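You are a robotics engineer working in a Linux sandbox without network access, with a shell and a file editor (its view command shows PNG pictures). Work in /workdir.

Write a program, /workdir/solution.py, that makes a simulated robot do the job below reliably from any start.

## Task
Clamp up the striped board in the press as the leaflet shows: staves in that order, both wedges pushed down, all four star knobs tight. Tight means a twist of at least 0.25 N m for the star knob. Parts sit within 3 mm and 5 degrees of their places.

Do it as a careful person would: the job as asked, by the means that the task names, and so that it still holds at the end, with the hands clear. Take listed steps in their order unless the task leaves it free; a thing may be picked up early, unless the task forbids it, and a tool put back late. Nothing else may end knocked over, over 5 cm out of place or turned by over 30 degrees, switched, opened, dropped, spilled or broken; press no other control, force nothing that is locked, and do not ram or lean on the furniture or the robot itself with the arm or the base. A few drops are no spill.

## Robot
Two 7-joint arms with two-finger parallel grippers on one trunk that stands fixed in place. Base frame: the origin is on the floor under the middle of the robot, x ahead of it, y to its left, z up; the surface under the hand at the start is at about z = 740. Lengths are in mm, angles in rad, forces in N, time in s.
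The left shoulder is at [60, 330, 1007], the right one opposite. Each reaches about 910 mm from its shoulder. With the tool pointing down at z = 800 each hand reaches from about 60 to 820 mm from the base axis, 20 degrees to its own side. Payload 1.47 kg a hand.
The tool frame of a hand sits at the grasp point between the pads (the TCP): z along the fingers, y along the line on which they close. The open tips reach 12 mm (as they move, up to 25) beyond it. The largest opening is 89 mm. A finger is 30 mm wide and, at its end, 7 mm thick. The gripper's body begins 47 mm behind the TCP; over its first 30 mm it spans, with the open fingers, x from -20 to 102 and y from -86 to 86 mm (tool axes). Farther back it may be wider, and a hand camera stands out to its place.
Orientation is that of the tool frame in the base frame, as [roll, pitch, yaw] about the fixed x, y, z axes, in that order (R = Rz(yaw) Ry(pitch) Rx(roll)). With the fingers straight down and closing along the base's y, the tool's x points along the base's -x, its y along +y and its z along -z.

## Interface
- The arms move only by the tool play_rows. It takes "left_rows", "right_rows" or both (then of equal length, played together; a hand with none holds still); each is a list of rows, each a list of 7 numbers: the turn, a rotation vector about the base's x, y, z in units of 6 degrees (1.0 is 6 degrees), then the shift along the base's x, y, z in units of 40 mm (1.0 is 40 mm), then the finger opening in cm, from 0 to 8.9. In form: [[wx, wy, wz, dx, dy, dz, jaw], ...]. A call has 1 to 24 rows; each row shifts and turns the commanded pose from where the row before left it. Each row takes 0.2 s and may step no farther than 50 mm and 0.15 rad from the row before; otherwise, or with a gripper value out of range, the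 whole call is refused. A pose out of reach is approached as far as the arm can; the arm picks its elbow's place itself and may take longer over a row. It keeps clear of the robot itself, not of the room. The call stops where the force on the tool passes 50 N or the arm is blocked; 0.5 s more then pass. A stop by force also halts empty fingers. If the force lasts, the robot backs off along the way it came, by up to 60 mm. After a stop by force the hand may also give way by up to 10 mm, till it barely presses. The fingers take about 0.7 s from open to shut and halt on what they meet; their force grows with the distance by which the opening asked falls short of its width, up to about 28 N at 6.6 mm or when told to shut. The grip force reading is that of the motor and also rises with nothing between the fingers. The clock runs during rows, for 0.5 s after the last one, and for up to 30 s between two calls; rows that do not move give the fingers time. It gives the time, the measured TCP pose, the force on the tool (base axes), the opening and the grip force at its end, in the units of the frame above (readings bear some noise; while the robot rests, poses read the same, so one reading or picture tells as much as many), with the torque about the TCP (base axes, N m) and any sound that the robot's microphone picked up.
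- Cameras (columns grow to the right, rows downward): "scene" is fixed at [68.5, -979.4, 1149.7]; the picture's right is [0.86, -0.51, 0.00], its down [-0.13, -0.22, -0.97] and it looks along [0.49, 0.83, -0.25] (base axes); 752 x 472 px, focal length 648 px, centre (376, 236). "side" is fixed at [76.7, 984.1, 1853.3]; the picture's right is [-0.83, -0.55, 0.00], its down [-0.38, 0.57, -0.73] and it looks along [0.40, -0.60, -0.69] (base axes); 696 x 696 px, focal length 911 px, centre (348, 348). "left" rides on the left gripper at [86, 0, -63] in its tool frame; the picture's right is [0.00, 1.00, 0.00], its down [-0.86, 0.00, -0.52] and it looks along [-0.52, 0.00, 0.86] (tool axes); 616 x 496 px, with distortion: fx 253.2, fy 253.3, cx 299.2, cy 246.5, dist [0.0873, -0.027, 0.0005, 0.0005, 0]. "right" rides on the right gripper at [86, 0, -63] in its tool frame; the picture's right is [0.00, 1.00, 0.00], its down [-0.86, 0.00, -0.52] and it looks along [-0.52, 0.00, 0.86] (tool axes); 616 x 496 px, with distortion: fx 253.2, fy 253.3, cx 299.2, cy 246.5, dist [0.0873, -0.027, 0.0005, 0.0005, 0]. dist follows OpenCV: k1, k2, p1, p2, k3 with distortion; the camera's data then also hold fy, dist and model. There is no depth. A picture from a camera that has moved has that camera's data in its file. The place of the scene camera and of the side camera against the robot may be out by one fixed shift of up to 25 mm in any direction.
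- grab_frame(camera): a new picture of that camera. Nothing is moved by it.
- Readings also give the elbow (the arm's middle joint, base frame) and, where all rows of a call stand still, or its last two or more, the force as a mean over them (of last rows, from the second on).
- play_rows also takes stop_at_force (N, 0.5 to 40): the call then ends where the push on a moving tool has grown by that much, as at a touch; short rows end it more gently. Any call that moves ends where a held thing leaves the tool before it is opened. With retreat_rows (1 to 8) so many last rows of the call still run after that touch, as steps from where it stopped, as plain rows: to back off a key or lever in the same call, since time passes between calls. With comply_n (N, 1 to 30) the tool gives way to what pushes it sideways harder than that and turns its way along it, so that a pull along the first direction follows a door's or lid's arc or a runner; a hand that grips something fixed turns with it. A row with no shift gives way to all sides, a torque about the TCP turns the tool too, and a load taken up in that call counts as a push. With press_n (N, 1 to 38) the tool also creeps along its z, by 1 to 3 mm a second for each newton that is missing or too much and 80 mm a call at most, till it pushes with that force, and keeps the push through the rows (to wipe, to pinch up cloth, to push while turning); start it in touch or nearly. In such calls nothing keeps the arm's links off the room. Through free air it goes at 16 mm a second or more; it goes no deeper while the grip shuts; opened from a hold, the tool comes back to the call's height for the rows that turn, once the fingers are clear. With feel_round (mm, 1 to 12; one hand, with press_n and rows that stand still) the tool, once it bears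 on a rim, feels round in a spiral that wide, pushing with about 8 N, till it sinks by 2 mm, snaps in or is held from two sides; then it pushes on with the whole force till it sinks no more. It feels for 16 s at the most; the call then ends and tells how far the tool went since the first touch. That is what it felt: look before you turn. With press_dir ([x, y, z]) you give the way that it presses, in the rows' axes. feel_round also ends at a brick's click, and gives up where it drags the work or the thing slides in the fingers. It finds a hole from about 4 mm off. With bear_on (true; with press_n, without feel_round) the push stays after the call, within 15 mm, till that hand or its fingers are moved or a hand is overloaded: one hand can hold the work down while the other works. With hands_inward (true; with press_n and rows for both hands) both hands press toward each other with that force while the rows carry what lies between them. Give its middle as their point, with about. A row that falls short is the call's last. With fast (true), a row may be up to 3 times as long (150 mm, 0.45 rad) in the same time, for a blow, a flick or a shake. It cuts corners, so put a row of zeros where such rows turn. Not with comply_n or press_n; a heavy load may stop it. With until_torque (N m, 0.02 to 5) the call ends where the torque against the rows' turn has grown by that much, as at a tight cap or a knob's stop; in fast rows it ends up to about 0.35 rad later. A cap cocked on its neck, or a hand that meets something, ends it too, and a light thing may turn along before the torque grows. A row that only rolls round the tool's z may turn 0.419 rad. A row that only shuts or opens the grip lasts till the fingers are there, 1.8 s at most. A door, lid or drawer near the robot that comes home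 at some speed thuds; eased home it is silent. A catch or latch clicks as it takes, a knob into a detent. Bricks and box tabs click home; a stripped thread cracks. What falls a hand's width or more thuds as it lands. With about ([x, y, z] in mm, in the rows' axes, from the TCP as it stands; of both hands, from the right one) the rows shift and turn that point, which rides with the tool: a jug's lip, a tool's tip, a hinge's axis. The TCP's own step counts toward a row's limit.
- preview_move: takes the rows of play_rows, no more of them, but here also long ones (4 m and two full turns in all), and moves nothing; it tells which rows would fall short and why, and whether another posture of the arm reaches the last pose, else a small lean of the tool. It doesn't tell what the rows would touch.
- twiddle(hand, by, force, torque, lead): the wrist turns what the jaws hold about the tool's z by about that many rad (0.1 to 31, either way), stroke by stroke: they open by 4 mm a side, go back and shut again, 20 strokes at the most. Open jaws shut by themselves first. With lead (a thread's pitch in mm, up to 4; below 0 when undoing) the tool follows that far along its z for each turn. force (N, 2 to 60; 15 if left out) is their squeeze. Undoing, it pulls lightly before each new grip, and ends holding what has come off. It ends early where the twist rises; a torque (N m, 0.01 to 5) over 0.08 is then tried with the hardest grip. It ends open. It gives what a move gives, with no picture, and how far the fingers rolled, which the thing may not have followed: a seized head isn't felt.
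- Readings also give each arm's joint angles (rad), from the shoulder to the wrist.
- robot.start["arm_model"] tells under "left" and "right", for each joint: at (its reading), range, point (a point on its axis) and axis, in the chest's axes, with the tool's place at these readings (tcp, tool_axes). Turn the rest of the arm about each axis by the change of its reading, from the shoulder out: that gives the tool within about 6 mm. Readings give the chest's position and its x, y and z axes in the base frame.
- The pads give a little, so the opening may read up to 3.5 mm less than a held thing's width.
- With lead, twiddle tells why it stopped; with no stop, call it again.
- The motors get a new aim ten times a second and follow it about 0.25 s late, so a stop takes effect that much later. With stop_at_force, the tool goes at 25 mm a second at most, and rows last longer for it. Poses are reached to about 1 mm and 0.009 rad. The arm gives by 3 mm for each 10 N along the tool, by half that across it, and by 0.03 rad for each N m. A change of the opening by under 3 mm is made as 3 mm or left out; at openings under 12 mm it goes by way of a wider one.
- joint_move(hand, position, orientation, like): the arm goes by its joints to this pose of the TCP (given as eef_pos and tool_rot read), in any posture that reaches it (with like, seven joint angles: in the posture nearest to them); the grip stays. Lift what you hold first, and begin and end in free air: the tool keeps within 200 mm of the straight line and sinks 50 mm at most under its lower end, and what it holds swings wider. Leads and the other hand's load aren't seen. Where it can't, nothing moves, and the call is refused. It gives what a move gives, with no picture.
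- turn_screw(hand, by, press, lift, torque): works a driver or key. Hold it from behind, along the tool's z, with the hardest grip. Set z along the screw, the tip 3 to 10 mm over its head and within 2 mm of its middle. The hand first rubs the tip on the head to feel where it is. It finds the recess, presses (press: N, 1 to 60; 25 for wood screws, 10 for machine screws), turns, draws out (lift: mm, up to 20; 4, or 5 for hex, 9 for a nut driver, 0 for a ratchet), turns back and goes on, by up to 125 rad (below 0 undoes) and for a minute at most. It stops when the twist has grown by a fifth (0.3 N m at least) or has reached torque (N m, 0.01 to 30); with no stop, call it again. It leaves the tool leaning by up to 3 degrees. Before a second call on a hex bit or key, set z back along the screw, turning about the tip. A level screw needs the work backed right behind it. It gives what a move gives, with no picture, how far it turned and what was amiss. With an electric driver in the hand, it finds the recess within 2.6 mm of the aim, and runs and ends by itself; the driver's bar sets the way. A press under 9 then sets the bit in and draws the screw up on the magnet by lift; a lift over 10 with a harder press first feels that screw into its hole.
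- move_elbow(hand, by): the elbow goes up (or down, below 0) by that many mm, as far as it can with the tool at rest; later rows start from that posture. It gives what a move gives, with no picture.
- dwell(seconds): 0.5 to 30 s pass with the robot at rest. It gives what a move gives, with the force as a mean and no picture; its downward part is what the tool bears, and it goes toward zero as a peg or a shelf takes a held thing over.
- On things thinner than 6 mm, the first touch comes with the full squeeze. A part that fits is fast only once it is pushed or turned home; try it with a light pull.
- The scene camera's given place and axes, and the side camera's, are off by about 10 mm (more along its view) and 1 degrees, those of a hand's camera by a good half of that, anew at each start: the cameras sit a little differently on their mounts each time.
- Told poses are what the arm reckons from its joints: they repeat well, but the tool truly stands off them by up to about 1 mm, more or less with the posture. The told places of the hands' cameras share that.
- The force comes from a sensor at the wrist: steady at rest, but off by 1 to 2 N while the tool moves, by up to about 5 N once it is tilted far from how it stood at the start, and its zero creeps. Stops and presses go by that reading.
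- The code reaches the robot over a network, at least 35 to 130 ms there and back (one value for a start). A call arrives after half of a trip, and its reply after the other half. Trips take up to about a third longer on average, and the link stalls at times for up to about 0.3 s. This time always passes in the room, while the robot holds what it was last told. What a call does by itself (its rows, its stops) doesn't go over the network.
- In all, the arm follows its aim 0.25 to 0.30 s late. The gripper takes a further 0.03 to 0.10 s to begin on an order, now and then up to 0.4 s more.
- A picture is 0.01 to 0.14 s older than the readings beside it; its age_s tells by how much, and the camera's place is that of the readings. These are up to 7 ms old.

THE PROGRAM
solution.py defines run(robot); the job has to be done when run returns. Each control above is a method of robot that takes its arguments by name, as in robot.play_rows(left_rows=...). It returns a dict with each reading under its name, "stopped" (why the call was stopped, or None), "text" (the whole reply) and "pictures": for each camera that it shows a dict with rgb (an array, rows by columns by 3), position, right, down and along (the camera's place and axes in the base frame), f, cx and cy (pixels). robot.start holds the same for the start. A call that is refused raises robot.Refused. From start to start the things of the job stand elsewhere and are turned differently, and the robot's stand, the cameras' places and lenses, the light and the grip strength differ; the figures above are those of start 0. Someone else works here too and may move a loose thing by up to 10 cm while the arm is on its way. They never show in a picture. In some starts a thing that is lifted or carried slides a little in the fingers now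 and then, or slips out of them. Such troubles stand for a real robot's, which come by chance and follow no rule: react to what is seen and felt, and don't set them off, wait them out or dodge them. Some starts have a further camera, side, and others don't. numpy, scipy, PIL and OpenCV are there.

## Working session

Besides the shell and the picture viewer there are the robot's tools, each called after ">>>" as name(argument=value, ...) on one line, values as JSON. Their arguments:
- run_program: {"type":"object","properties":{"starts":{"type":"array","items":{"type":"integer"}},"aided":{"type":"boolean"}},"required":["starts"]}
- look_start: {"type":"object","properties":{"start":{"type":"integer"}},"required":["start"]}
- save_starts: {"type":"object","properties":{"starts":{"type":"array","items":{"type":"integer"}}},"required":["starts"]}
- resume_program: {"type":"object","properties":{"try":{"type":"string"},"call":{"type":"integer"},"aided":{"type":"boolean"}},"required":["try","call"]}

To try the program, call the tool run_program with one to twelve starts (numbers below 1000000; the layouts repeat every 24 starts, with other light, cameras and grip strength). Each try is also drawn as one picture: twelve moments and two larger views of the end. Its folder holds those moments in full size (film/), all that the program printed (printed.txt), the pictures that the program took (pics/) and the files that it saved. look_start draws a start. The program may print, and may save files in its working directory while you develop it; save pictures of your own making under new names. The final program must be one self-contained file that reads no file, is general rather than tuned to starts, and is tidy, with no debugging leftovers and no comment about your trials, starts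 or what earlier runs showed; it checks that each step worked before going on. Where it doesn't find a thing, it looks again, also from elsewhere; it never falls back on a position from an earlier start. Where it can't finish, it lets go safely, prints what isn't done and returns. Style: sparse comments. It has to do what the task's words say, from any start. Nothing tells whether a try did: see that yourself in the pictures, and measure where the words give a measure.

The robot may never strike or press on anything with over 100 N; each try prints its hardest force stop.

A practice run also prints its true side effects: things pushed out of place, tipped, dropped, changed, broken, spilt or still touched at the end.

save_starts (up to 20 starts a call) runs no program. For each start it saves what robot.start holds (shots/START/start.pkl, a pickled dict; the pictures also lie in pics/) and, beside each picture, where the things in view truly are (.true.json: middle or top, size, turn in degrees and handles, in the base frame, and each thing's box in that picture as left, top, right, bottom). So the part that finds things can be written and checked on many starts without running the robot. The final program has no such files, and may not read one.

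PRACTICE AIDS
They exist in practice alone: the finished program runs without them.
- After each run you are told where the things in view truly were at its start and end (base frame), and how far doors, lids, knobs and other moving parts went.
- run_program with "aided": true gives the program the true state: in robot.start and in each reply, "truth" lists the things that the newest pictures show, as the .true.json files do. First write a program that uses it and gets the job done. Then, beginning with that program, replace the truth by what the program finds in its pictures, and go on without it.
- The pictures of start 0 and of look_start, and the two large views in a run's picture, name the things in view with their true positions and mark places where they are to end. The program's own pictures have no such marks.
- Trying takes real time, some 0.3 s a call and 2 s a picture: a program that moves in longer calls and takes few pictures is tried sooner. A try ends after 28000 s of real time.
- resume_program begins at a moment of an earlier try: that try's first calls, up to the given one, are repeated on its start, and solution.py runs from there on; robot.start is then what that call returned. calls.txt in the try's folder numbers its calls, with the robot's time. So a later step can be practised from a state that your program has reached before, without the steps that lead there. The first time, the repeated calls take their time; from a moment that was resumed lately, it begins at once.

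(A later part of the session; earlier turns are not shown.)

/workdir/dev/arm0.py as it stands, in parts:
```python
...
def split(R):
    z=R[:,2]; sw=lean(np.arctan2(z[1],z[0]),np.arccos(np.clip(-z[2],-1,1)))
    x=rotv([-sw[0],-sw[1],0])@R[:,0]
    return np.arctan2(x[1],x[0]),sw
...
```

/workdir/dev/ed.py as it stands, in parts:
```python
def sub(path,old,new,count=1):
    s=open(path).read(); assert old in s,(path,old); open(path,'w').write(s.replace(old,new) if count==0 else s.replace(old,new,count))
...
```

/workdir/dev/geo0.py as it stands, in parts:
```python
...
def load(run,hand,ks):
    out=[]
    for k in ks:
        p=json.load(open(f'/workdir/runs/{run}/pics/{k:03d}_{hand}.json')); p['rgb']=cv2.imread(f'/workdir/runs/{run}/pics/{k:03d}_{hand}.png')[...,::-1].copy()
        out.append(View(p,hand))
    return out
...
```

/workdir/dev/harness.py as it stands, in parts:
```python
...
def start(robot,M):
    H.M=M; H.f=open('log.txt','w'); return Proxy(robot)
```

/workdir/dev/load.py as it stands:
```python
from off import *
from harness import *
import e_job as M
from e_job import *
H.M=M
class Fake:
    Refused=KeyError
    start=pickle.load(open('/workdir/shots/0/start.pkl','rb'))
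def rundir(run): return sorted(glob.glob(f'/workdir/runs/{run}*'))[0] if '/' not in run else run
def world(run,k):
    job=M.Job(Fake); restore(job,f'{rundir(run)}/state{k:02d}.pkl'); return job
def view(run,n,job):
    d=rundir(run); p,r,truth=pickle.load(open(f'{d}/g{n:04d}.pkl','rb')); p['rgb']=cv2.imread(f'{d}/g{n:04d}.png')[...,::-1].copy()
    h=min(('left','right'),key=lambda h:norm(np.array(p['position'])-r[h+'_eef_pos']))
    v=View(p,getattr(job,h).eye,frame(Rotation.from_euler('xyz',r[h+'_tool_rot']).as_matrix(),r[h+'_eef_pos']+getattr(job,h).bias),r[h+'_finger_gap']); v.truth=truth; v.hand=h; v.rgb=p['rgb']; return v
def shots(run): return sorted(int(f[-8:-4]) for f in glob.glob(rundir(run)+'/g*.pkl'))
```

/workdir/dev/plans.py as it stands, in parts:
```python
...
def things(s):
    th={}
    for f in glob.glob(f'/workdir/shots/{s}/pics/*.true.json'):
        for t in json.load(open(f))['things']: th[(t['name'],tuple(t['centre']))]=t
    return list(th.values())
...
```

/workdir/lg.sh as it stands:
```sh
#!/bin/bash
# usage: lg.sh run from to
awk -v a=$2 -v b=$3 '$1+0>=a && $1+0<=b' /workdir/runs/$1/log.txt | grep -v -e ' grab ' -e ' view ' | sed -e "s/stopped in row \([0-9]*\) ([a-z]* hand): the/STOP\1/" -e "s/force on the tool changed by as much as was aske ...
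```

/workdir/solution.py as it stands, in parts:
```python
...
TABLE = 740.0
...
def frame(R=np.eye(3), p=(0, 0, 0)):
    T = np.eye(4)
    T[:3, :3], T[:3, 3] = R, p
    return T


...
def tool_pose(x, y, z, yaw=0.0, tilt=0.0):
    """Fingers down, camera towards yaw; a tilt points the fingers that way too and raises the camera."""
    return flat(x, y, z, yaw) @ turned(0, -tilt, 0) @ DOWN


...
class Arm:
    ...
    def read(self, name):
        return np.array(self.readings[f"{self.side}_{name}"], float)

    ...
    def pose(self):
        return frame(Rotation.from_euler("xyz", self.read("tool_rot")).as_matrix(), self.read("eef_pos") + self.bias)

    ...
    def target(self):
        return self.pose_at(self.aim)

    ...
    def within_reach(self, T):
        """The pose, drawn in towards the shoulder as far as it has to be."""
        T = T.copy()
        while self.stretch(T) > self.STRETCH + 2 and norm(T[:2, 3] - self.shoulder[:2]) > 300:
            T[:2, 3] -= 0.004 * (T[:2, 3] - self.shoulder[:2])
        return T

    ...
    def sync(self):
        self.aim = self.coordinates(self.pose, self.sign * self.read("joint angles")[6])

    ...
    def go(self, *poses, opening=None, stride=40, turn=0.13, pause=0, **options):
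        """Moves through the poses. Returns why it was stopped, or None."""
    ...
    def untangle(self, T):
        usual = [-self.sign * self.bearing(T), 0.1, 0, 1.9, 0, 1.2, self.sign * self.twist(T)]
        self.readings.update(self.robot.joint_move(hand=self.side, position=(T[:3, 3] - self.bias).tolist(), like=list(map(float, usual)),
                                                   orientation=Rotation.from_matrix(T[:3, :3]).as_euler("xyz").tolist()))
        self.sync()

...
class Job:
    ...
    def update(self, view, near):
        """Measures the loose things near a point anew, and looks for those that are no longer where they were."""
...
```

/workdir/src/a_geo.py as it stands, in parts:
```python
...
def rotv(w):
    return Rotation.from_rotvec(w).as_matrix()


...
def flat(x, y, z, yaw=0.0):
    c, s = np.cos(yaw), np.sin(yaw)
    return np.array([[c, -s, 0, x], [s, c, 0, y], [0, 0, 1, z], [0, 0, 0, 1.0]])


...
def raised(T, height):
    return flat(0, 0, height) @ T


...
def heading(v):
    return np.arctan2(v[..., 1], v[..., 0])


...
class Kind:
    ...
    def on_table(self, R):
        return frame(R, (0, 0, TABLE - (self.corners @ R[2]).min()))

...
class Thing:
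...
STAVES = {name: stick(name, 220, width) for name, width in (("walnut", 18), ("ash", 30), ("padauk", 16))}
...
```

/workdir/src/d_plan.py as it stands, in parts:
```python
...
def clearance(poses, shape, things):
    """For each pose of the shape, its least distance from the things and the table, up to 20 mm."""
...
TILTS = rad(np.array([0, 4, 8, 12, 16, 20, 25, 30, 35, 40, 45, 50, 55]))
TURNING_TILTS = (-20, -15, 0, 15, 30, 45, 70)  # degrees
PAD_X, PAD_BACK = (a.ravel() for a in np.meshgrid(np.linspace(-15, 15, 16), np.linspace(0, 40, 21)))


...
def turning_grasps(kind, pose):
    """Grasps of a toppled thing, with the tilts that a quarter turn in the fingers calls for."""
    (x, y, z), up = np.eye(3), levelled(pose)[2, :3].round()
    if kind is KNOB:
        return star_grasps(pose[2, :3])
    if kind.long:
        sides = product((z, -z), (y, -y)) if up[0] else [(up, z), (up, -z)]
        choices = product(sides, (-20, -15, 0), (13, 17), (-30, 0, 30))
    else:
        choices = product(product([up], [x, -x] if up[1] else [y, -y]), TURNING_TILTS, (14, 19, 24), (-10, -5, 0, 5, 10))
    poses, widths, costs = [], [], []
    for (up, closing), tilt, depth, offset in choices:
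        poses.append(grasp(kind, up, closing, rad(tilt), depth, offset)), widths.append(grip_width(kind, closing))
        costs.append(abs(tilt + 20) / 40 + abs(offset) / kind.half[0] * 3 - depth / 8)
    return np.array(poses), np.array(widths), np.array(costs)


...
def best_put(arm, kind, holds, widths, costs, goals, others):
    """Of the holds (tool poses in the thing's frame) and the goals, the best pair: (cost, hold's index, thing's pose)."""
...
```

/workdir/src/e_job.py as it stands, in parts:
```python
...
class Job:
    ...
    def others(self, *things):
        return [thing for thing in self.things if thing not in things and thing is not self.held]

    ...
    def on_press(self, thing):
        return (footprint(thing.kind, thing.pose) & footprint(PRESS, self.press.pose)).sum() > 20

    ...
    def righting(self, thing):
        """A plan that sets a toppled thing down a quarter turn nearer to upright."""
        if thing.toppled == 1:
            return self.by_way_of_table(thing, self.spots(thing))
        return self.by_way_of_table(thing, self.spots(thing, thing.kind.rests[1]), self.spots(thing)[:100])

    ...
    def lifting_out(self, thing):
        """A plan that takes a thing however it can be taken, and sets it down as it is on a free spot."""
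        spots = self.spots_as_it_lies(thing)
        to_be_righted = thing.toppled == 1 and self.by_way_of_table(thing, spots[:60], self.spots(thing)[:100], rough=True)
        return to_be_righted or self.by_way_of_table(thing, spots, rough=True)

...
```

```bash
cd /workdir; cat dev/t_up3.py; cat dev/ed.py; sed -n '/^def hand_shape/,/^def /p' src/a_geo.py; sed -n '/^class Kind/,/^def /p' src/a_geo.py | head -70; grep -n "class Thing" -A22 src/a_geo.py; ./lg.sh 042_start374 0 2000 | grep -e plan -e TROUBLE -e located | cut -c1-170 | sed -n 1,40p
```

```text
from replay import *
import d_plan
job=world('037_start336',20); H.f=sys.stdout
rng=np.random.default_rng(int(sys.argv[1])); n=0
def cover(G):
    x,_,z=apply(inv(G),[(0,0,h) for h in (0,5,10)]).T; return np.minimum(15-abs(x),finger_reach(38)-z)
for k in range(14):
    x,y=rng.uniform(340,760),rng.uniform(-450,550); tilt=rng.choice([74,74,90,180])
    p=flat(x,y,0,rng.uniform(0,6.3))@KNOB.on_table(rotv((0,rad(tilt),0))@rotv((0,0,rng.uniform(0,6)))); t=Thing(KNOB,p)
    if clearance([raised(p,25)],KNOB.shape,job.others())[0]<15 or job.on_press(t): continue
    job.things.append(t); job.active=job.right; t0=time.time()
    pl=job.righting(t)
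    if pl:
        b=best_put(pl.arm,KNOB,pl.hold[None],np.array([38.]),np.zeros(1),pl.goals,job.others(t))
        print('%.0f %.0f t%d h%.0f'%(x,y,tilt,np.degrees(heading(p[:3,2]))),pl.arm.side,'%.2f'%pl.cost,fmt(pl.tool),cover(pl.hold),'->',fmt(b[2]@pl.hold),'%.1f %.1f'%(clearance([pl.tool],hand_shape(38),[])[0],clearance([b[2]@pl.hold],hand_shape(38),[])[0]),'%.1fs'%(time.time()-t0))
    else: print('%.0f %.0f t%d h%.0f'%(x,y,tilt,np.degrees(heading(p[:3,2]))),'NONE %.1fs'%(time.time()-t0))
    job.things.remove(t)
def sub(path,old,new,count=1):
    s=open(path).read(); assert old in s,(path,old); open(path,'w').write(s.replace(old,new) if count==0 else s.replace(old,new,count))
def between(path,a,b,new):
    s=open(path).read(); i=s.index(a); j=s.index(b,i) if b else len(s); open(path,'w').write(s[:i]+new+s[j:])
G,V,A,P,J=['/workdir/src/'+n+'.py' for n in('a_geo','b_vis','c_arm','d_plan','e_job')]
def hand_shape(gap):
    """In the tool frame; the corners outline what the hand hides from its camera."""
    s, tip, inner = Shape(), finger_reach(gap), gap / 2
    for side in (-1, 1):
        s.box(-15, 15, side * inner, side * (inner + 7), tip - 42, tip, weights=(0, 0, 0))
        s.box(-11, 11, side * (inner + 7), side * (inner + 13.5), tip - 44, tip - 11, weights=(0, 0, 0))
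        link = [(0, 42), (16, 42), (34, 64), (52, 68), (52, 85), (4, 85)]
        s.corners.append(np.array([(x, side * (inner + y), tip - z) for x in (-17, 17) for y, z in link]))
        s.room(-19, 19, side * inner, side * (inner + 24), tip - 58, tip - 42)
        s.room(-19, 19, side * inner, side * (64 + gap / 4), -77, tip - 58)
    s.box(-20, 20, -45, 45, -75, -47, weights=(0, 0, 0))
    return s.room(20, 103, -28, 28, -100, -47).room(-45, 45, -64, 64, -250, -77)


def open_pads_shape():
class Kind:
    def __init__(self, name, shape, half, twins=(np.eye(4),), sure=0.48):
        self.name, self.shape, self.half, self.long = name, shape, np.array(half, float), half[0] > 50
        self.twins = twins  # turns that map it onto itself
        self.sure = sure  # the least merit of a fit that is believed
        self.corners = np.concatenate(shape.corners + [shape.ends.reshape(-1, 3)])
        self.rests = [self.on_table(np.eye(3)), self.on_table(rotv((0, pi / 2, 0)))]  # upright, and a quarter turn from it

    def on_table(self, R):
        return frame(R, (0, 0, TABLE - (self.corners @ R[2]).min()))

    def turns_needed(self, pose):
        """How many quarter turns in the fingers get it upright; a stick goes from its side by way of its end."""
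        up = pose[2, :3]
        return (1, 2, 0)[np.argmax(abs(up))] if self.long else int(up[2] < 0.88) + int(up[2] < -0.5)

    def apart(self, A, B):
        """How far apart two of its poses are: (mm, rad)."""
        traces = np.einsum("ij,tkj,ik->t", B[:3, :3], np.array(self.twins)[:, :3, :3], A[:3, :3])
        return norm(A[:3, 3] - B[:3, 3]), np.arccos(np.clip((traces.max() - 1) / 2, -1, 1))


class Thing:
    def __init__(self, kind, pose):
        self.kind, self.pose, self.loose = kind, pose, kind not in (PRESS, LEAFLET)

    @property
    def at(self):
        return self.pose[:3, 3]

    @property
    def toppled(self):
        return self.kind.turns_needed(self.pose)


def stick(name, length, width, holes=()):
259:class Thing:
260-    def __init__(self, kind, pose):
261-        self.kind, self.pose, self.loose = kind, pose, kind not in (PRESS, LEAFLET)
262-
263-    @property
264-    def at(self):
265-        return self.pose[:3, 3]
266-
267-    @property
268-    def toppled(self):
269-        return self.kind.turns_needed(self.pose)
270-
271-
272-def stick(name, length, width, holes=()):
273-    twins = [np.eye(4)] + [turned(*w) for w in pi * np.eye(3)]
274-    return Kind(name, stick_shape(length, width, holes), (length / 2, width / 2, 11), twins=twins)
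275-
276-
277-STAVES = {name: stick(name, 220, width) for name, width in (("walnut", 18), ("ash", 30), ("padauk", 16))}
278-BAR = stick("bar", 230, 30, holes=(-98, 98))
279-WEDGE = Kind("wedge", wedge_shape(), (16, 12, 25))
280-KNOB = Kind("knob", knob_shape(), (19, 19, 11), twins=[flat(0, 0, 0, a) for a in rad(np.arange(0, 360, 10))], sure=0.6)
281-HOLDER = Kind("holder", Shape().box(-112.5, 112.5, -60, 60, -10, 10), (112.5, 60, 10))
 34 62.8 plan left walnut True 3.38 <659.4 532.8 751.0 | 0.0 0.0 83.1> <662.3 556.6 769.0 y83.1 t0.0> 40.00 <760.3 100.1 769.0 | 0.0 0.0 90.0>
 65 124.4 plan left ash True 1.93 <448.2 381.6 751.0 | 0.0 0.0 110.1> <456.4 359.1 768.9 y-69.9 t0.0> 52.00 <736.3 100.1 769.0 | 0.0 0.0 90.0>
 99 170.6 plan left padauk True 1.90 <560.2 403.5 751.0 | 0.0 0.0 70.7> <568.2 426.2 768.9 y70.7 t0.0> 38.00 <713.3 100.1 769.0 | 0.0 0.0 90.0>
 129 212.1 plan left walnut True 2.80 <757.0 400.5 751.0 | 0.0 0.0 89.9> <757.0 376.5 769.0 y-90.1 t0.0> 40.00 <696.3 100.1 769.0 | 0.0 0.0 90.0>
 160 258.1 plan left padauk True 7.60 <731.0 263.2 751.0 | 0.0 0.0 0.4> <754.0 263.3 769.9 y0.4 t4.0> 25.00 <679.3 100.1 769.0 | 0.0 0.0 90.0>
 191 299.4 plan left ash True 8.08 <878.2 486.3 751.0 | 0.0 0.0 41.8> <873.0 481.6 772.7 y41.8 t40.0> 52.00 <656.3 100.1 769.0 | 0.0 0.0 90.0>
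 226 349.4 plan left walnut True 8.22 <427.0 -67.6 751.0 | 0.0 0.0 163.2> <424.8 -67.0 781.2 y-16.8 t20.0> 40.00 <632.3 100.1 769.0 | 0.0 0.0 90.0>
 239 367.9 TROUBLE the walnut slipped out
 248 377.9 located walnut 0.85 <602.7 62.5 786.8 | -90.0 0.0 -62.9>
 248 377.9 plan right walnut False 8.80 <602.7 62.5 786.8 | -90.0 0.0 -62.9> <600.8 66.2 811.4 y117.1 t20.0> 42.00 <400.0 120.0 850.0 | -105.0 90.0 0.0>
 261 404.5 TROUBLE the walnut slipped out
 271 417.6 located walnut 0.87 <590.6 37.4 787.1 | 90.0 0.0 -15.9>
 271 417.6 plan right walnut False 8.82 <590.6 37.4 787.1 | 90.0 0.0 -15.9> <565.8 44.4 811.7 y-15.9 t20.0> 42.00 <400.0 120.0 850.0 | -105.0 90.0 0.0>
 290 445.8 plan right walnut False 8.68 <400.0 120.0 850.0 | 105.0 -90.0 0.0> <405.8 98.2 855.1 y105.0 t70.0> 38.00 <370.0 60.0 751.0 | 0.0 0.0 90.0>
 308 477.0 TROUBLE the hand fell short
 313 481.7 TROUBLE the hand fell short
 318 486.3 TROUBLE the hand fell short
 323 490.9 TROUBLE the hand fell short
 328 495.7 TROUBLE the hand fell short
 333 504.5 TROUBLE the hand fell short
 335 509.4 TROUBLE the walnut slipped out
 345 523.2 located walnut 0.95 <422.2 -256.6 749.3 | 90.0 -0.0 -130.7>
 345 523.2 plan right walnut False 8.00 <422.2 -256.6 749.3 | 90.0 -0.0 -130.7> <425.0 -253.3 773.9 y49.3 t20.0> 42.00 <400.0 120.0 850.0 | -105.0 90.0 0.0>
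 365 555.3 plan right walnut False 8.68 <400.0 120.0 850.0 | -105.0 90.0 0.0> <405.8 98.2 855.1 y105.0 t70.0> 38.00 <370.0 60.0 751.0 | 0.0 0.0 90.0>
 387 593.7 plan right walnut True 8.22 <370.0 60.0 751.0 y-90.0 t0.0> <370.0 57.8 781.2 y90.0 t20.0> 40.00 <632.3 100.1 769.0 | 0.0 0.0 90.0>
 417 633.4 plan right wedge True 0.22 <715.2 -107.1 765.0 | 0.0 0.0 104.2> <715.2 -107.1 793.0 y104.2 t0.0> 46.00 <618.3 58.1 783.0 | 0.0 0.0 -0.0>
 447 676.3 plan right wedge False 14.87 <896.9 -257.3 765.0 | 0.0 0.0 -154.4> <890.4 -260.4 796.8 y25.6 t40.0> 46.00 <370.0 90.0 765.0 | 0.0 0.0 0.0>
 469 708.2 plan left wedge True 0.80 <370.0 90.0 765.0 | 0.0 0.0 0.0> <370.0 90.0 793.0 y-0.0 t0.0> 46.00 <618.3 142.1 783.0 | 0.0 0.0 -0.0>
 531 808.9 plan right bar True 3.93 <731.8 -415.4 751.0 | 0.0 0.0 21.6> <750.8 -407.8 771.5 y21.6 t12.0> 52.00 <697.3 5.1 791.0 | 0.0 0.0 -0.0>
 546 832.8 TROUBLE the bar slipped out
 556 845.0 located bar 0.98 <713.4 -96.6 751.3 y-3.6 t0.0>
 556 845.0 plan right bar True 3.13 <713.4 -96.6 751.3 y-3.6 t0.0> <733.9 -97.9 771.8 y-3.6 t12.0> 52.00 <697.3 5.1 791.0 | 0.0 0.0 -0.0>
 580 877.8 plan left bar True 2.00 <496.8 132.5 751.0 | 0.0 0.0 65.0> <506.9 154.2 768.9 y65.0 t0.0> 52.00 <697.3 195.1 791.0 | 0.0 0.0 -0.0>
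 600 910.0 plan right knob True 0.23 <731.8 -265.6 771.0 | 0.0 0.0 -13.4> <731.8 -265.6 788.2 y76.6 t0.0> 58.00 <599.3 5.1 828.0 | 0.0 0.0 -0.0>
 623 945.2 plan right knob True 3.64 <713.1 -198.3 771.0 | 0.0 0.0 49.6> <709.1 -203.0 792.4 y49.6 t30.0> 58.00 <795.3 5.1 828.0 | 0.0 0.0 -0.0>
 635 963.4 TROUBLE the knob slipped out
 645 975.8 located knob 0.75 <674.4 -56.4 751.5 y157.2 t0.0>
 645 975.8 plan right knob False 6.40 <674.4 -56.4 751.5 y157.2 t0.0> <675.8 -67.3 769.0 y-82.8 t20.0> 58.00 <430.0 60.0 759.2 | -90.0 90.0 0.0>
 677 1036.0 located knob 0.82 <434.5 61.7 759.0 | 91.8 75.4 -178.4>
 677 1036.0 plan right knob False 4.11 <434.5 61.7 759.0 | 91.8 75.4 -178.4> <434.5 79.1 769.6 y89.8 t20.0> 58.00 <460.0 90.0 751.0 | 0.0 0.0 0.0>
```

```bash
cd /workdir; cat > dev/e33.py <<'E'
from ed import *
sub(P,'''        choices = product(sides, (-20, -15, 0), (13, 17), (-30, 0, 30))
''','''        choices = product(sides, (EVEN_TILT, -20, -15, 0), (13, 17), (-30, 0, 30))
''')
sub(P,'''        costs.append(abs(tilt + 20) / 40 + abs(offset) / kind.half[0] * 3 - depth / 8)
''','''        costs.append(abs(tilt + 20) / 40 - 6 * (tilt == EVEN_TILT) + abs(offset) / kind.half[0] * 3 - depth / 8)
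''')
sub(P,'''TURNING_TILTS = (-20, -15, 0, 15, 30, 45, 70)  # degrees
''','''TURNING_TILTS = (-20, -15, 0, 15, 30, 45, 70)  # degrees
EVEN_TILT = 50  # shares a quarter turn between both sides of upright, where there is room for the camera
''')
E
cd dev; python e33.py; cat > t_up4.py <<'E'
from replay import *
job=world(sys.argv[2],7); H.f=sys.stdout
rng=np.random.default_rng(int(sys.argv[1]))
for k in range(16):
    x,y=rng.uniform(380,760),rng.uniform(-400,500); kind=STAVES[rng.choice(list(STAVES))]
    p=flat(x,y,0,rng.uniform(0,6.3))@kind.on_table(rotv((pi/2,0,0))); t=Thing(kind,p)
    if clearance([raised(p,25)],kind.shape,job.others())[0]<5 or job.on_press(t): continue
    job.things.append(t); job.active=job.right; t0=time.time(); out='%s %.0f %.0f h%.0f'%(kind.name,x,y,np.degrees(heading(p[:3,0])))
    for stage in range(4):
        if not t.toppled: break
        pl=job.righting(t); tag=''
        if not pl: pl=job.lifting_out(t); tag='LIFT '
        if not pl: out+=' NONE'; break
        b=best_put(pl.arm,kind,pl.hold[None],np.array([pl.width]),np.zeros(1),pl.goals,job.others(t))
        out+=' | %s%s %s>%s'%(tag,pl.arm.side[0],fmt(pl.tool),fmt(b[2]@pl.hold)); t.pose=b[2]; job.active=pl.arm
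    print(out.replace('.0 ',' '),'%.1fs'%(time.time()-t0),flush=True); job.things.remove(t)
E
python t_up4.py 1 042_start366 & python t_up4.py 2 042_start368 > ../tmp/b.txt; wait; cat ../tmp/b.txt
```

```text
walnut 574 455 h-18 | l <567 457.8 772.5 y-17.6 t50.0>><460 -53.5 857.8 y-90 t40.0> | r <481.5 -30 857.2 y0 t40.0>><396.4 203.8 772.5 y60 t50.0> 0.5s
ash 441 473 h42 | r <413.3 448.1 780.5 y41.8 t50.0>><430 -34.5 887.2 y90 t40.0> | r <451.5 -60 857.2 y0 t40.0>><393.8 206.4 772.5 y30 t50.0> 0.6s
ash 617 299 h-139 | r <611.5 294.2 780.5 y41.3 t50.0>><430 -34.5 857.2 y90 t40.0> | r <451.5 -60 857.2 y0 t40.0>><393.8 206.4 772.5 y30 t50.0> 0.6s
ash 404 177 h-52 | l <406.8 173.2 781.6 y-52.2 t20.0>><430 -33.4 855.1 y-90 t70.0> | r <451.5 -60 857.2 y0 t40.0>><393.8 206.4 772.5 y30 t50.0> 0.6s
padauk 574 278 h53 | r <587.4 295.5 770.5 y53.4 t50.0>><440.5 -18.7 827.8 y150 t40.0> | l <470.7 -11.4 857.2 y60 t40.0>><393.8 -86.4 772.5 y-30 t50.0> 0.5s
ash 479 -131 h33 | r <498.5 -118.9 780.5 y33.2 t50.0>><387.2 142.1 827.2 y120 t40.0> | l <418.6 130.7 857.2 y30 t40.0>><366.4 -23.8 772.5 y-60 t50.0> 0.5s
walnut 401 -153 h-157 | r <404.9 -150.9 773.6 y23 t20.0>><400 95.4 854.2 y90 t70.0> | l <421.5 120 857.2 y0 t40.0>><340 67.2 772.5 y-90 t50.0> 0.6s
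padauk 574 402 h115 | l <576 398.2 771.6 y-65.2 t20.0>><430 -36.4 854.2 y-90 t70.0> | r <451.5 -60 857.2 y0 t40.0>><366.4 83.8 772.5 y60 t50.0> 0.6s
walnut 638 364 h-127 | l <633.6 358.1 772.5 y52.6 t50.0>><400 96.5 857.8 y-90 t40.0> | l <421.5 120 857.2 y-0 t40.0>><340 67.2 772.5 y-90 t50.0> 0.5s
ash 547 403 h-138 | l <541.1 398.2 780.5 y41.5 t50.0>><400 94.5 857.2 y-90 t40.0> | l <421.5 120 857.2 y-0 t40.0>><340 67.2 772.5 y-90 t50.0> 0.5s
ash 395 232 h-36 | r <390.6 234.7 781.6 y144 t20.0>><400 93.4 855.1 y90 t70.0> | l <421.5 120 857.2 y0 t40.0>><340 67.2 772.5 y-90 t50.0> 0.6s
```

```bash
cd /workdir; cat > dev/res_stuck.py <<'E'
import sys; sys.path[:0]=['/workdir/src','/workdir/dev']
from replay import *
H.J=True; H.f=None
def run(robot):
    N=int(os.getcwd().split('start')[-1]); old=world(f'042_start{N}',7)
    p=start(robot,M); p.start={**Fake.start,**robot.start}
    job=H.job=M.Job(p); job.things,job.press,job.table,job.packed=old.things,old.press,old.table,old.packed
    for a,b in zip(job.arms,old.arms): a.eye,a.bias=b.eye,b.bias; a.sync()
    arm=job.active=job.left if N==366 else job.right; arm.opening=0
    print(arm.read('joint angles'),fmt(arm.pose))
    here=arm.pose
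    for z in (260,340,420):
      for share in (0,0.3,0.6,1):
        for keep in (0,1):
            xy=here[:2,3]*(1-share)+share*np.array((410,arm.shoulder[1]))
            T=tool_pose(*xy,TABLE+z,heading(np.r_[xy,0]-arm.shoulder))
            if keep: T=frame(here[:3,:3],T[:3,3])
            try: arm.untangle(T); print('OK',z,share,keep,arm.read('joint angles'),fmt(arm.pose),arm.gap); return
            except robot.Refused as e: print('no',z,share,keep,str(e)[:30])
E
cp dev/res_stuck.py solution.py; sed -n '265,274p' runs/042_start368/calls.txt | cut -c1-100; sed -n '303,308p' runs/042_start366/calls.txt | cut -c1-100
```

```text
265 418.1 s play_rows
266 419.5 s move_elbow
267 422.8 s play_rows
268 423.6 s play_rows
269 424.7 s play_rows
270 426.0 s play_rows
271 426.8 s play_rows
272 427.7 s play_rows
273 428.9 s play_rows
274 429.7 s play_rows
303 497.3 s play_rows
304 498.1 s play_rows
305 499.1 s move_elbow
306 499.9 s play_rows
307 500.9 s move_elbow
308 502.0 s play_rows
```

>>> resume_program(try="042_start368", call=269, aided=true)

```text
start 368: the program ran to its end; ended at 426 s after 24 calls; force stops 0; side effects: stave is still touched; picture: runs/043_start368/film.png
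truly, at the start (base frame, mm): walnut stave middle [490.0, 368.0, 751.0], turned 98.0 degrees; ash stave middle [802.0, 445.0, 751.0], turned 62.0 degrees; padauk stave middle [553.0, 408.0, 751.0], turned -86.0 degrees; walnut stave middle [679.0, 383.0, 751.0], turned -78.0 degrees; padauk stave middle [369.0, 343.0, 751.0], turned -119.0 degrees; ash stave middle [610.0, 406.0, 751.0], turned -93.0 degrees; walnut stave middle [466.0, -234.0, 751.0], turned 21.0 degrees; yellow wedge middle [444.0, 44.0, 765.0], turned 45.0 degrees; blue clamping bar middle [693.0, -93.0, 751.0], turned -84.0 degrees; yellow wedge middle [626.0, -394.0, 765.0], turned -142.0 degrees; blue clamping bar middle [670.0, -154.0, 751.0], turned -90.0 degrees; star knob middle [762.0, -233.0, 771.0], turned -83.0 degrees; star knob middle [770.0, -303.0, 771.0], turned -83.0 degrees; star knob middle [832.0, -225.0, 771.0], turned -83.0 degrees; star knob middle [840.0, -295.0, 771.0], turned -83.0 degrees; cell cover middle [440.0, -810.0, 751.0], turned -90.0 degrees
truly, at the end (base frame, mm): walnut stave middle [657.0, 99.0, 769.0], turned 90.0 degrees; ash stave middle [617.0, 99.0, 769.0], turned 90.0 degrees; padauk stave middle [674.0, 100.0, 769.0], turned -90.0 degrees; walnut stave middle [721.0, 100.0, 769.0], turned -90.0 degrees; padauk stave middle [640.0, 99.0, 769.0], turned -90.0 degrees; ash stave middle [697.0, 99.0, 769.0], turned -90.0 degrees; walnut stave middle [373.0, 91.0, 869.0], turned 56.0 degrees; yellow wedge middle [444.0, 44.0, 765.0], turned 45.0 degrees; blue clamping bar middle [693.0, -93.0, 751.0], turned -84.0 degrees; yellow wedge middle [626.0, -394.0, 765.0], turned -142.0 degrees; blue clamping bar middle [670.0, -154.0, 751.0], turned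 -90.0 degrees; star knob middle [762.0, -233.0, 771.0], turned -83.0 degrees; star knob middle [770.0, -303.0, 771.0], turned -83.0 degrees; star knob middle [832.0, -225.0, 771.0], turned -83.0 degrees; star knob middle [840.0, -295.0, 771.0], turned -83.0 degrees
[ 0.9  1.2  0.4  0.5  2.7 -1.7 -3. ] <370.7 93.0 892.6 y53.6 t11.7>
no 260 0 0 it found no way there; nothing
no 260 0 1 it found no way there; nothing
no 260 0.3 0 it found no way there; nothing
no 260 0.3 1 it found no way there; nothing
no 260 0.6 0 it found no way there; nothing
no 260 0.6 1 it found no way there; nothing
no 260 1 0 it found no way there; nothing
no 260 1 1 it found no way there; nothing
no 340 0 0 it found no way there; nothing
no 340 0 1 it found no way there; nothing
no 340 0.3 0 it found no way there; nothing
no 340 0.3 1 it found no way there; nothing
no 340 0.6 0 it found no way there; nothing
no 340 0.6 1 it found no way there; nothing
no 340 1 0 it found no way there; nothing
no 340 1 1 it found no way there; nothing
no 420 0 0 it found no way there; nothing
no 420 0 1 it found no way there; nothing
no 420 0.3 0 it found no way there; nothing
no 420 0.3 1 it found no way there; nothing
no 420 0.6 0 it found no way there; nothing
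no 420 0.6 1 it found no way there; nothing
no 420 1 0 it found no way there; nothing
no 420 1 1 it found no way there; nothing
```

>>> resume_program(try="042_start366", call=306, aided=true)

```text
start 366: the program ran to its end; ended at 505 s after 8 calls; force stops 0; side effects: stave is still touched; picture: runs/044_start366/film.png
truly, at the start (base frame, mm): walnut stave middle [720.0, 389.0, 751.0], turned -75.0 degrees; ash stave middle [809.0, 313.0, 751.0], turned -95.0 degrees; padauk stave middle [534.0, 381.0, 751.0], turned -100.0 degrees; walnut stave middle [658.0, 350.0, 751.0], turned -90.0 degrees; padauk stave middle [374.0, 154.0, 751.0], turned -150.0 degrees; ash stave middle [612.0, 367.0, 751.0], turned -91.0 degrees; walnut stave middle [446.0, -200.0, 751.0], turned 158.0 degrees; yellow wedge middle [841.0, -238.0, 765.0], turned 56.0 degrees; blue clamping bar middle [690.0, -168.0, 751.0], turned -105.0 degrees; yellow wedge middle [404.0, -331.0, 765.0], turned 16.0 degrees; blue clamping bar middle [357.0, 44.0, 751.0], turned -87.0 degrees; star knob middle [739.0, -328.0, 771.0], turned -83.0 degrees; star knob middle [747.0, -397.0, 771.0], turned -83.0 degrees; star knob middle [809.0, -319.0, 771.0], turned -83.0 degrees; star knob middle [817.0, -389.0, 771.0], turned -83.0 degrees; cell cover middle [440.0, -860.0, 751.0], turned -90.0 degrees
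truly, at the end (base frame, mm): walnut stave middle [721.0, 49.0, 769.0], turned 90.0 degrees; ash stave middle [617.0, 51.0, 769.0], turned 90.0 degrees; padauk stave middle [674.0, 50.0, 769.0], turned -90.0 degrees; walnut stave middle [657.0, 51.0, 769.0], turned -90.0 degrees; padauk stave middle [640.0, 49.0, 769.0], turned -90.0 degrees; ash stave middle [697.0, 50.0, 769.0], turned -90.0 degrees; walnut stave middle [405.0, 330.0, 976.0], turned 148.0 degrees; yellow wedge middle [841.0, -238.0, 765.0], turned 56.0 degrees; blue clamping bar middle [690.0, -168.0, 751.0], turned -105.0 degrees; yellow wedge middle [404.0, -331.0, 765.0], turned 16.0 degrees; blue clamping bar middle [357.0, 44.0, 751.0], turned -87.0 degrees; star knob middle [739.0, -328.0, 771.0], turned -83.0 degrees; star knob middle [747.0, -397.0, 771.0], turned -83.0 degrees; star knob middle [809.0, -319.0, 771.0], turned -83.0 degrees; star knob middle [817.0, -389.0, 771.0], turned -83.0 degrees; cell cover middle [440.0, -860.0, 751.0], turned -90.0 degrees
[ 3.1 -1.2 -1.6  1.5 -0.9  1.7  0.8] <411.1 -83.3 894.0 y-33.3 t16.5>
no 260 0 0 it found no way there; nothing
no 260 0 1 it found no way there; nothing
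no 260 0.3 0 it found no way there; nothing
no 260 0.3 1 it found no way there; nothing
no 260 0.6 0 it found no way there; nothing
no 260 0.6 1 it found no way there; nothing
no 260 1 0 it found no way there; nothing
OK 260 1 1 [-0.1 -0.2  0.1  2.1 -0.   1.5 -0.6] <409.6 329.8 999.7 y-33.4 t16.4> 18.1
```

```bash
cd /workdir/dev; python - <<'E'
from load import *
R=[]
for f in glob.glob('/workdir/runs/0[2-4]*/g*.pkl'):
    p,r,t=pickle.load(open(f,'rb'))
    h=min(('left','right'),key=lambda h:norm(np.array(p['position'])-r[h+'_eef_pos']))
    T=Rotation.from_euler('xyz',r[h+'_tool_rot']).as_matrix()
    R.append([np.degrees(np.arccos(-T[2,2])),*r[h+'_joint angles']])
R=np.array(R); print(len(R))
for lo,hi in ((0,20),(20,42),(42,58),(58,99)):
    r=R[(R[:,0]>=lo)&(R[:,0]<hi)]
    print(lo,hi,len(r),'J3',np.percentile(abs(r[:,3]),[50,90,99,100]),'J5',np.percentile(abs(r[:,5]),[50,90,99,100]),'J6',np.percentile(r[:,6],[0,1,10,50]),'J2',np.percentile(r[:,2],[0,1,10]))
np.set_printoptions(precision=2)
print(R[(R[:,0]>58)|(abs(R[:,3])>1.2)|(abs(R[:,5])>1.5)|(R[:,6]<0.1)])
E
```

```text
4895
0 20 3982 J3 [0.2 0.7 1.2 2.6] J5 [0.2 0.4 0.7 2.8] J6 [-1.2  0.6  0.8  1. ] J2 [-1.1 -0.7 -0.1]
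20 42 759 J3 [0.2 0.6 1.1 2.7] J5 [0.3 0.5 0.8 1.2] J6 [-0.2  0.1  0.4  0.6] J2 [-0.9 -0.1  0. ]
42 58 69 J3 [0.3 0.9 2.2 2.3] J5 [0.4 1.5 2.5 2.6] J6 [-1.2 -1.2 -0.5  0.1] J2 [-0.9 -0.8  0.4]
58 99 85 J3 [1.1 1.6 2.6 2.7] J5 [1.3 1.8 2.2 2.3] J6 [-1.  -0.8 -0.3  0.5] J2 [-1.5 -1.5 -0.9]
[[45.09  0.39  0.9  ...  1.48 -1.1  -1.19]
 [44.86  0.39  0.94 ...  1.44 -1.11 -1.18]
 [54.6  -0.01  1.07 ... -0.04 -0.1   0.1 ]
 ...
 [69.96  2.18 -0.72 ...  1.15  0.47 -2.29]
 [40.11  0.    0.56 ... -0.19  0.    0.06]
 [15.01 -0.59 -0.49 ...  0.29  0.84  1.07]]
```

```bash
cd /workdir/dev; python - <<'E'
from load import *
R=[]
for f in sorted(glob.glob('/workdir/runs/0[2-4]*/g*.pkl')):
    p,r,t=pickle.load(open(f,'rb'))
    h=min(('left','right'),key=lambda h:norm(np.array(p['position'])-r[h+'_eef_pos']))
    T=Rotation.from_euler('xyz',r[h+'_tool_rot']).as_matrix()
    tl=np.degrees(np.arccos(-T[2,2])); q=r[h+'_joint angles']
    if f.split('/')[3]>='028' and (tl>58 or abs(q[2])>1.3 or abs(q[4])>1.5 or q[5]<0.0): print(f.split('/')[3][:3]+f.split('/')[3][-3:],f[-8:-4],h[0],'%.0f'%tl,' '.join('%.1f'%x for x in q))
E
```

```text
032322 0240 l 55 0.0 1.1 -0.1 1.2 -0.1 -0.1 0.3
032322 0333 r 45 0.4 0.9 0.8 1.6 1.4 -1.1 -1.2
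037336 1035 r 70 0.3 0.4 -0.1 2.4 1.6 1.2 -2.5
037336 1064 r 70 0.9 0.4 0.3 2.3 -2.2 1.0 2.7
040336 1036 l 71 1.9 0.6 -0.8 2.2 -1.6 0.7 2.7
040336 1067 r 71 2.1 1.1 -0.8 2.3 1.0 -0.7 0.4
041360 0075 r 70 1.0 0.1 0.2 2.3 -1.7 1.0 2.4
041360 0084 r 70 2.1 -1.5 -1.7 2.4 -0.8 0.3 -0.9
041360 0296 l 50 -0.4 1.0 0.3 1.3 -0.2 -0.0 -0.1
041360 0596 r 69 0.6 0.4 -0.2 2.3 1.9 1.1 -2.7
041360 0631 r 70 -0.7 1.4 1.3 2.4 0.2 -0.2 -1.8
041362 0134 l 70 0.4 0.3 0.8 2.3 -1.8 1.2 2.4
041362 0145 l 70 2.2 -0.7 -1.7 2.4 1.1 0.5 -2.3
041362 0157 l 20 2.2 -0.2 -1.8 2.4 -0.6 0.9 -0.7
041362 0781 r 70 -0.9 1.2 1.3 2.4 1.0 0.1 -2.5
041362 0812 r 70 -0.8 1.2 1.3 2.4 0.5 0.2 -2.1
041364 0202 r 70 1.0 0.3 0.1 2.2 -1.7 1.1 2.4
041364 0213 r 70 0.4 0.2 -0.0 2.3 1.7 1.1 -2.4
041364 0544 r 70 -0.6 1.1 1.3 2.2 1.4 0.2 -2.8
041364 0577 r 70 -0.6 1.4 1.3 2.4 0.0 -0.3 -1.6
041364 0675 r 70 -0.9 1.4 1.2 2.5 -0.1 0.0 -1.7
041364 0708 r 71 -0.9 1.3 1.3 2.4 0.3 0.2 -2.0
041367 0139 l 70 0.3 0.2 0.8 2.4 -1.8 1.2 2.5
041367 0152 l 70 2.1 -0.8 -1.6 2.4 0.9 0.4 -2.1
041367 0162 l 20 3.1 -0.8 -2.1 1.8 -0.9 1.4 -0.3
041367 0721 r 70 0.5 0.4 -0.2 2.4 1.8 1.2 -2.7
041367 0754 l 70 1.4 0.4 -0.2 2.3 -1.6 1.1 2.7
041369 0204 l 50 -0.2 -0.1 0.6 2.7 1.6 0.8 -2.5
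041369 0522 r 70 -0.9 1.4 1.2 2.5 -0.2 0.0 -1.6
041369 0538 r 15 -0.8 -0.6 1.6 2.2 0.5 0.9 0.9
041369 0542 r 20 -1.7 -0.6 2.5 1.6 0.1 1.3 -0.8
041369 0553 r 70 -2.2 -0.5 2.6 2.3 1.8 1.3 -2.6
041371 0432 r 70 0.3 0.1 0.1 2.4 1.7 1.0 -2.5
041371 0442 r 70 -0.5 -0.9 1.6 2.4 -0.9 0.4 2.1
041371 0451 r 20 -1.8 -0.7 2.6 1.6 0.1 1.2 -0.8
041371 0526 r 70 -0.1 0.5 0.6 2.3 1.7 0.9 -2.7
041371 0561 r 70 -0.8 1.3 1.3 2.4 0.3 0.1 -2.0
041371 0883 l 15 1.6 0.7 -1.3 1.9 0.5 1.0 0.9
041371 0970 l 15 2.6 0.4 -1.9 2.4 0.2 0.8 1.2
041371 0996 r 71 -0.8 1.4 1.3 2.5 0.2 -0.0 -1.9
041375 0503 r 70 -0.6 0.8 1.1 2.3 1.5 0.5 -2.8
041375 0533 r 70 -0.8 1.3 1.3 2.4 0.3 0.1 -2.0
041380 0360 r 70 2.2 0.9 -1.1 2.3 -1.3 0.4 2.7
042363 0241 l 55 -0.2 0.9 -0.0 1.4 -0.3 -0.2 0.3
042363 0316 r 40 -0.2 0.5 0.3 2.0 0.2 -0.0 -0.5
042363 0636 r 70 -0.8 1.4 1.3 2.4 0.0 -0.0 -1.7
042363 0666 r 70 -0.7 1.5 1.4 2.3 0.9 -0.2 -2.4
042365 0353 r 70 -0.7 1.2 1.5 2.5 0.1 0.1 -1.6
042365 0363 r 70 -0.2 -1.5 1.7 2.5 1.0 0.3 0.7
042365 0375 r 20 -1.1 0.7 1.6 2.5 -0.5 0.7 1.9
042365 0385 r 20 -1.8 0.0 2.7 2.4 -0.4 1.0 2.2
042365 0395 r 20 -2.1 -0.9 2.6 1.3 0.8 1.0 -1.3
042365 0645 r 70 -0.4 0.7 1.0 2.2 1.7 0.6 -2.8
042365 0677 r 71 -0.7 1.5 1.3 2.4 0.3 -0.3 -1.9
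042365 0685 r 15 0.7 0.7 -0.1 1.2 -2.8 -1.2 1.7
042366 0283 l 70 0.9 0.1 0.2 2.4 -1.8 1.0 2.5
042366 0296 l 70 2.0 -1.2 -1.6 2.5 0.1 0.3 -1.6
042368 0249 r 74 -0.2 0.6 0.8 2.2 1.4 0.9 -2.5
042368 0259 r 70 2.2 0.7 -0.8 2.2 1.6 -0.7 -0.4
042370 0153 r 70 1.1 0.1 0.0 2.4 -1.7 1.0 2.4
042370 0166 r 70 0.3 0.1 -0.1 2.3 1.6 1.1 -2.4
042370 0309 l 75 1.3 0.2 0.1 2.4 -1.9 1.1 2.6
042370 0319 l 70 1.0 0.2 -0.5 2.3 1.6 1.2 -2.4
042370 0373 l 55 0.1 1.1 -0.1 1.2 -0.1 -0.1 0.2
042370 0462 r 45 1.3 0.8 -0.5 1.5 2.6 -0.5 -1.7
042370 0608 r 70 -0.5 0.6 0.9 2.3 1.6 0.7 -2.8
042370 0625 r 15 -0.8 -0.7 1.6 2.2 0.5 0.9 0.9
042370 0629 r 20 -1.7 -0.6 2.5 1.6 0.1 1.3 -0.8
042370 0640 r 70 -2.3 -0.4 2.6 2.3 1.7 1.4 -2.7
042372 0080 l 70 0.0 0.2 0.4 2.3 1.6 1.0 -2.5
042372 0090 l 68 -0.6 -1.0 1.5 2.5 -0.8 0.1 2.0
042372 0101 l 20 -1.9 -0.4 2.6 1.9 -0.1 1.1 -0.9
042372 0806 r 70 -1.0 1.2 1.3 2.5 0.5 0.2 -1.9
042372 0841 r 70 -0.5 0.7 1.0 2.3 1.4 0.6 -2.7
042374 0284 r 69 2.1 0.4 -1.0 2.3 -1.8 0.7 2.7
042374 0296 r 70 2.5 -0.6 -1.9 2.2 1.1 0.7 -2.3
042374 0360 r 70 0.1 0.4 1.2 2.4 -2.0 1.2 2.4
042374 0371 r 70 0.3 0.2 0.2 2.2 1.5 1.1 -2.4
042374 0660 r 70 0.6 0.4 -0.1 2.3 1.9 1.1 -2.7
042374 0691 r 70 -0.5 1.3 1.1 2.4 -0.4 -0.5 -1.1
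042374 0701 r 30 -1.1 1.2 1.5 1.6 -0.8 1.2 -1.1
```

```bash
cd /workdir; cat > dev/res_stuck.py <<'E'
import sys; sys.path[:0]=['/workdir/src','/workdir/dev']
from replay import *
H.J=True; H.f=None
def run(robot):
    p=start(robot,M); p.start={**Fake.start,**robot.start}
    job=H.job=M.Job(p)
    arm=min(job.arms,key=lambda a:a.pose[2,3]); arm.opening=0 if arm.gap<45 else 89
    print(arm.read('joint angles'),fmt(arm.pose))
    arm.go(arm.within_reach(raised(arm.target,TABLE+300-arm.target[2,3])))
    here,q=arm.pose,arm.read('joint angles'); print(q,fmt(here))
    for share in (0,0.5,1):
        for keep in (0,1,2):
            xy=here[:2,3]*(1-share)+share*np.array((410,arm.shoulder[1]))
            T=tool_pose(*xy,TABLE+300,heading(np.r_[xy,0]-arm.shoulder) if keep==0 else arm.aim[3])
            if keep==2: T=frame(here[:3,:3],T[:3,3])
            T=arm.within_reach(T); t0=H.t
            try: arm.untangle(T); print('OK',share,keep,arm.read('joint angles'),arm.gap,'%.1fs'%(H.t-t0))
            except robot.Refused as e: print('no',share,keep,str(e)[:12],end='; '); continue
            try: arm.readings.update(p.joint_move(hand=arm.side,position=here[:3,3].tolist(),like=q.tolist(),orientation=Rotation.from_matrix(here[:3,:3]).as_euler('xyz').tolist())); arm.sync()
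            except robot.Refused: print('no way back'); return
E
cp dev/res_stuck.py solution.py
```

```text
(no output)
```

>>> resume_program(try="042_start368", call=265)

```text
start 368: the program ran to its end; ended at 420 s after 10 calls; force stops 0; side effects: stave is still touched; picture: runs/045_start368/film.png
truly, at the start (base frame, mm): walnut stave middle [490.0, 368.0, 751.0], turned 98.0 degrees; ash stave middle [802.0, 445.0, 751.0], turned 62.0 degrees; padauk stave middle [553.0, 408.0, 751.0], turned -86.0 degrees; walnut stave middle [679.0, 383.0, 751.0], turned -78.0 degrees; padauk stave middle [369.0, 343.0, 751.0], turned -119.0 degrees; ash stave middle [610.0, 406.0, 751.0], turned -93.0 degrees; walnut stave middle [466.0, -234.0, 751.0], turned 21.0 degrees; yellow wedge middle [444.0, 44.0, 765.0], turned 45.0 degrees; blue clamping bar middle [693.0, -93.0, 751.0], turned -84.0 degrees; yellow wedge middle [626.0, -394.0, 765.0], turned -142.0 degrees; blue clamping bar middle [670.0, -154.0, 751.0], turned -90.0 degrees; star knob middle [762.0, -233.0, 771.0], turned -83.0 degrees; star knob middle [770.0, -303.0, 771.0], turned -83.0 degrees; star knob middle [832.0, -225.0, 771.0], turned -83.0 degrees; star knob middle [840.0, -295.0, 771.0], turned -83.0 degrees; cell cover middle [440.0, -810.0, 751.0], turned -90.0 degrees
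truly, at the end (base frame, mm): walnut stave middle [657.0, 99.0, 769.0], turned 90.0 degrees; ash stave middle [617.0, 99.0, 769.0], turned 90.0 degrees; padauk stave middle [674.0, 100.0, 769.0], turned -90.0 degrees; walnut stave middle [721.0, 100.0, 769.0], turned -90.0 degrees; padauk stave middle [640.0, 99.0, 769.0], turned -90.0 degrees; ash stave middle [697.0, 99.0, 769.0], turned -90.0 degrees; walnut stave middle [399.0, 121.0, 1036.0], turned 170.0 degrees; yellow wedge middle [444.0, 44.0, 765.0], turned 45.0 degrees; blue clamping bar middle [693.0, -93.0, 751.0], turned -84.0 degrees; yellow wedge middle [626.0, -394.0, 765.0], turned -142.0 degrees; blue clamping bar middle [670.0, -154.0, 751.0], turned -90.0 degrees; star knob middle [762.0, -233.0, 771.0], turned -83.0 degrees; star knob middle [770.0, -303.0, 771.0], turned -83.0 degrees; star knob middle [832.0, -225.0, 771.0], turned -83.0 degrees; star knob middle [840.0, -295.0, 771.0], turned -83.0 degrees
[ 2.1  0.9 -0.8  2.2  1.5 -0.6 -0.2] <377.4 114.6 884.5 y15.5 t69.9>
[ 2.2  0.5 -0.8  2.   1.8 -0.8 -0.9] <377.3 114.5 1040.5 y15.4 t70.1>
no 0 0 it found no ; no 0 1 it found no ; no 0 2 it found no ; no 0.5 0 it found no ; no 0.5 1 it found no ; no 0.5 2 it found no ; no 1 0 it found no ; no 1 1 it found no ; no 1 2 it found no ;
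```

>>> resume_program(try="042_start366", call=301)

```text
start 366: the program ran to its end; ended at 544 s after 19 calls; force stops 0; side effects: stave is still touched; picture: runs/046_start366/film.png
truly, at the start (base frame, mm): walnut stave middle [720.0, 389.0, 751.0], turned -75.0 degrees; ash stave middle [809.0, 313.0, 751.0], turned -95.0 degrees; padauk stave middle [534.0, 381.0, 751.0], turned -100.0 degrees; walnut stave middle [658.0, 350.0, 751.0], turned -90.0 degrees; padauk stave middle [374.0, 154.0, 751.0], turned -150.0 degrees; ash stave middle [612.0, 367.0, 751.0], turned -91.0 degrees; walnut stave middle [446.0, -200.0, 751.0], turned 158.0 degrees; yellow wedge middle [841.0, -238.0, 765.0], turned 56.0 degrees; blue clamping bar middle [690.0, -168.0, 751.0], turned -105.0 degrees; yellow wedge middle [404.0, -331.0, 765.0], turned 16.0 degrees; blue clamping bar middle [357.0, 44.0, 751.0], turned -87.0 degrees; star knob middle [739.0, -328.0, 771.0], turned -83.0 degrees; star knob middle [747.0, -397.0, 771.0], turned -83.0 degrees; star knob middle [809.0, -319.0, 771.0], turned -83.0 degrees; star knob middle [817.0, -389.0, 771.0], turned -83.0 degrees; cell cover middle [440.0, -860.0, 751.0], turned -90.0 degrees
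truly, at the end (base frame, mm): walnut stave middle [721.0, 49.0, 769.0], turned 90.0 degrees; ash stave middle [617.0, 51.0, 769.0], turned 90.0 degrees; padauk stave middle [674.0, 50.0, 769.0], turned -90.0 degrees; walnut stave middle [657.0, 51.0, 769.0], turned -90.0 degrees; padauk stave middle [640.0, 49.0, 769.0], turned -90.0 degrees; ash stave middle [697.0, 50.0, 769.0], turned -90.0 degrees; walnut stave middle [460.0, -31.0, 1034.0], turned 113.0 degrees; yellow wedge middle [841.0, -238.0, 765.0], turned 56.0 degrees; blue clamping bar middle [690.0, -168.0, 751.0], turned -105.0 degrees; yellow wedge middle [404.0, -331.0, 765.0], turned 16.0 degrees; blue clamping bar middle [357.0, 44.0, 751.0], turned -87.0 degrees; star knob middle [739.0, -328.0, 771.0], turned -83.0 degrees; star knob middle [747.0, -397.0, 771.0], turned -83.0 degrees; star knob middle [809.0, -319.0, 771.0], turned -83.0 degrees; star knob middle [817.0, -389.0, 771.0], turned -83.0 degrees; cell cover middle [440.0, -860.0, 751.0], turned -90.0 degrees
[ 2.2 -1.3 -1.8  2.4  0.1  0.1 -1.6] <459.5 -7.0 885.1 y-89.9 t69.9>
[ 2.  -1.  -1.4  2.4  0.2  0.3 -1.4] <459.8 -7.1 1040.0 y-89.9 t69.9>
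OK 0 0 [0.7 0.1 0.  1.6 0.  1.3 0. ] 18.1 2.7s
OK 0 1 [ 0.7  0.1 -0.   1.7  0.   1.3 -0.9] 18.1 3.0s
OK 0 2 [ 1.7 -0.2 -1.2  2.3  1.3  0.9 -2.1] 18.1 2.1s
OK 0.5 0 [ 0.4 -0.2 -0.   2.1 -0.   1.3  0. ] 18.1 2.6s
OK 0.5 1 [ 0.4 -0.2  0.   2.1  0.   1.3 -1.1] 18.1 2.9s
OK 0.5 2 [ 1.1 -0.5 -1.1  2.4  0.9  1.1 -2. ] 18.1 1.9s
OK 1 0 [ 0.  -0.4 -0.   2.3  0.   1.3 -0. ] 18.1 3.1s
OK 1 1 [ 0.  -0.4 -0.   2.3 -0.   1.3 -1.6] 18.1 3.4s
OK 1 2 [ 0.  -0.1 -0.6  2.2  0.9  1.8 -2.4] 18.1 3.4s
```

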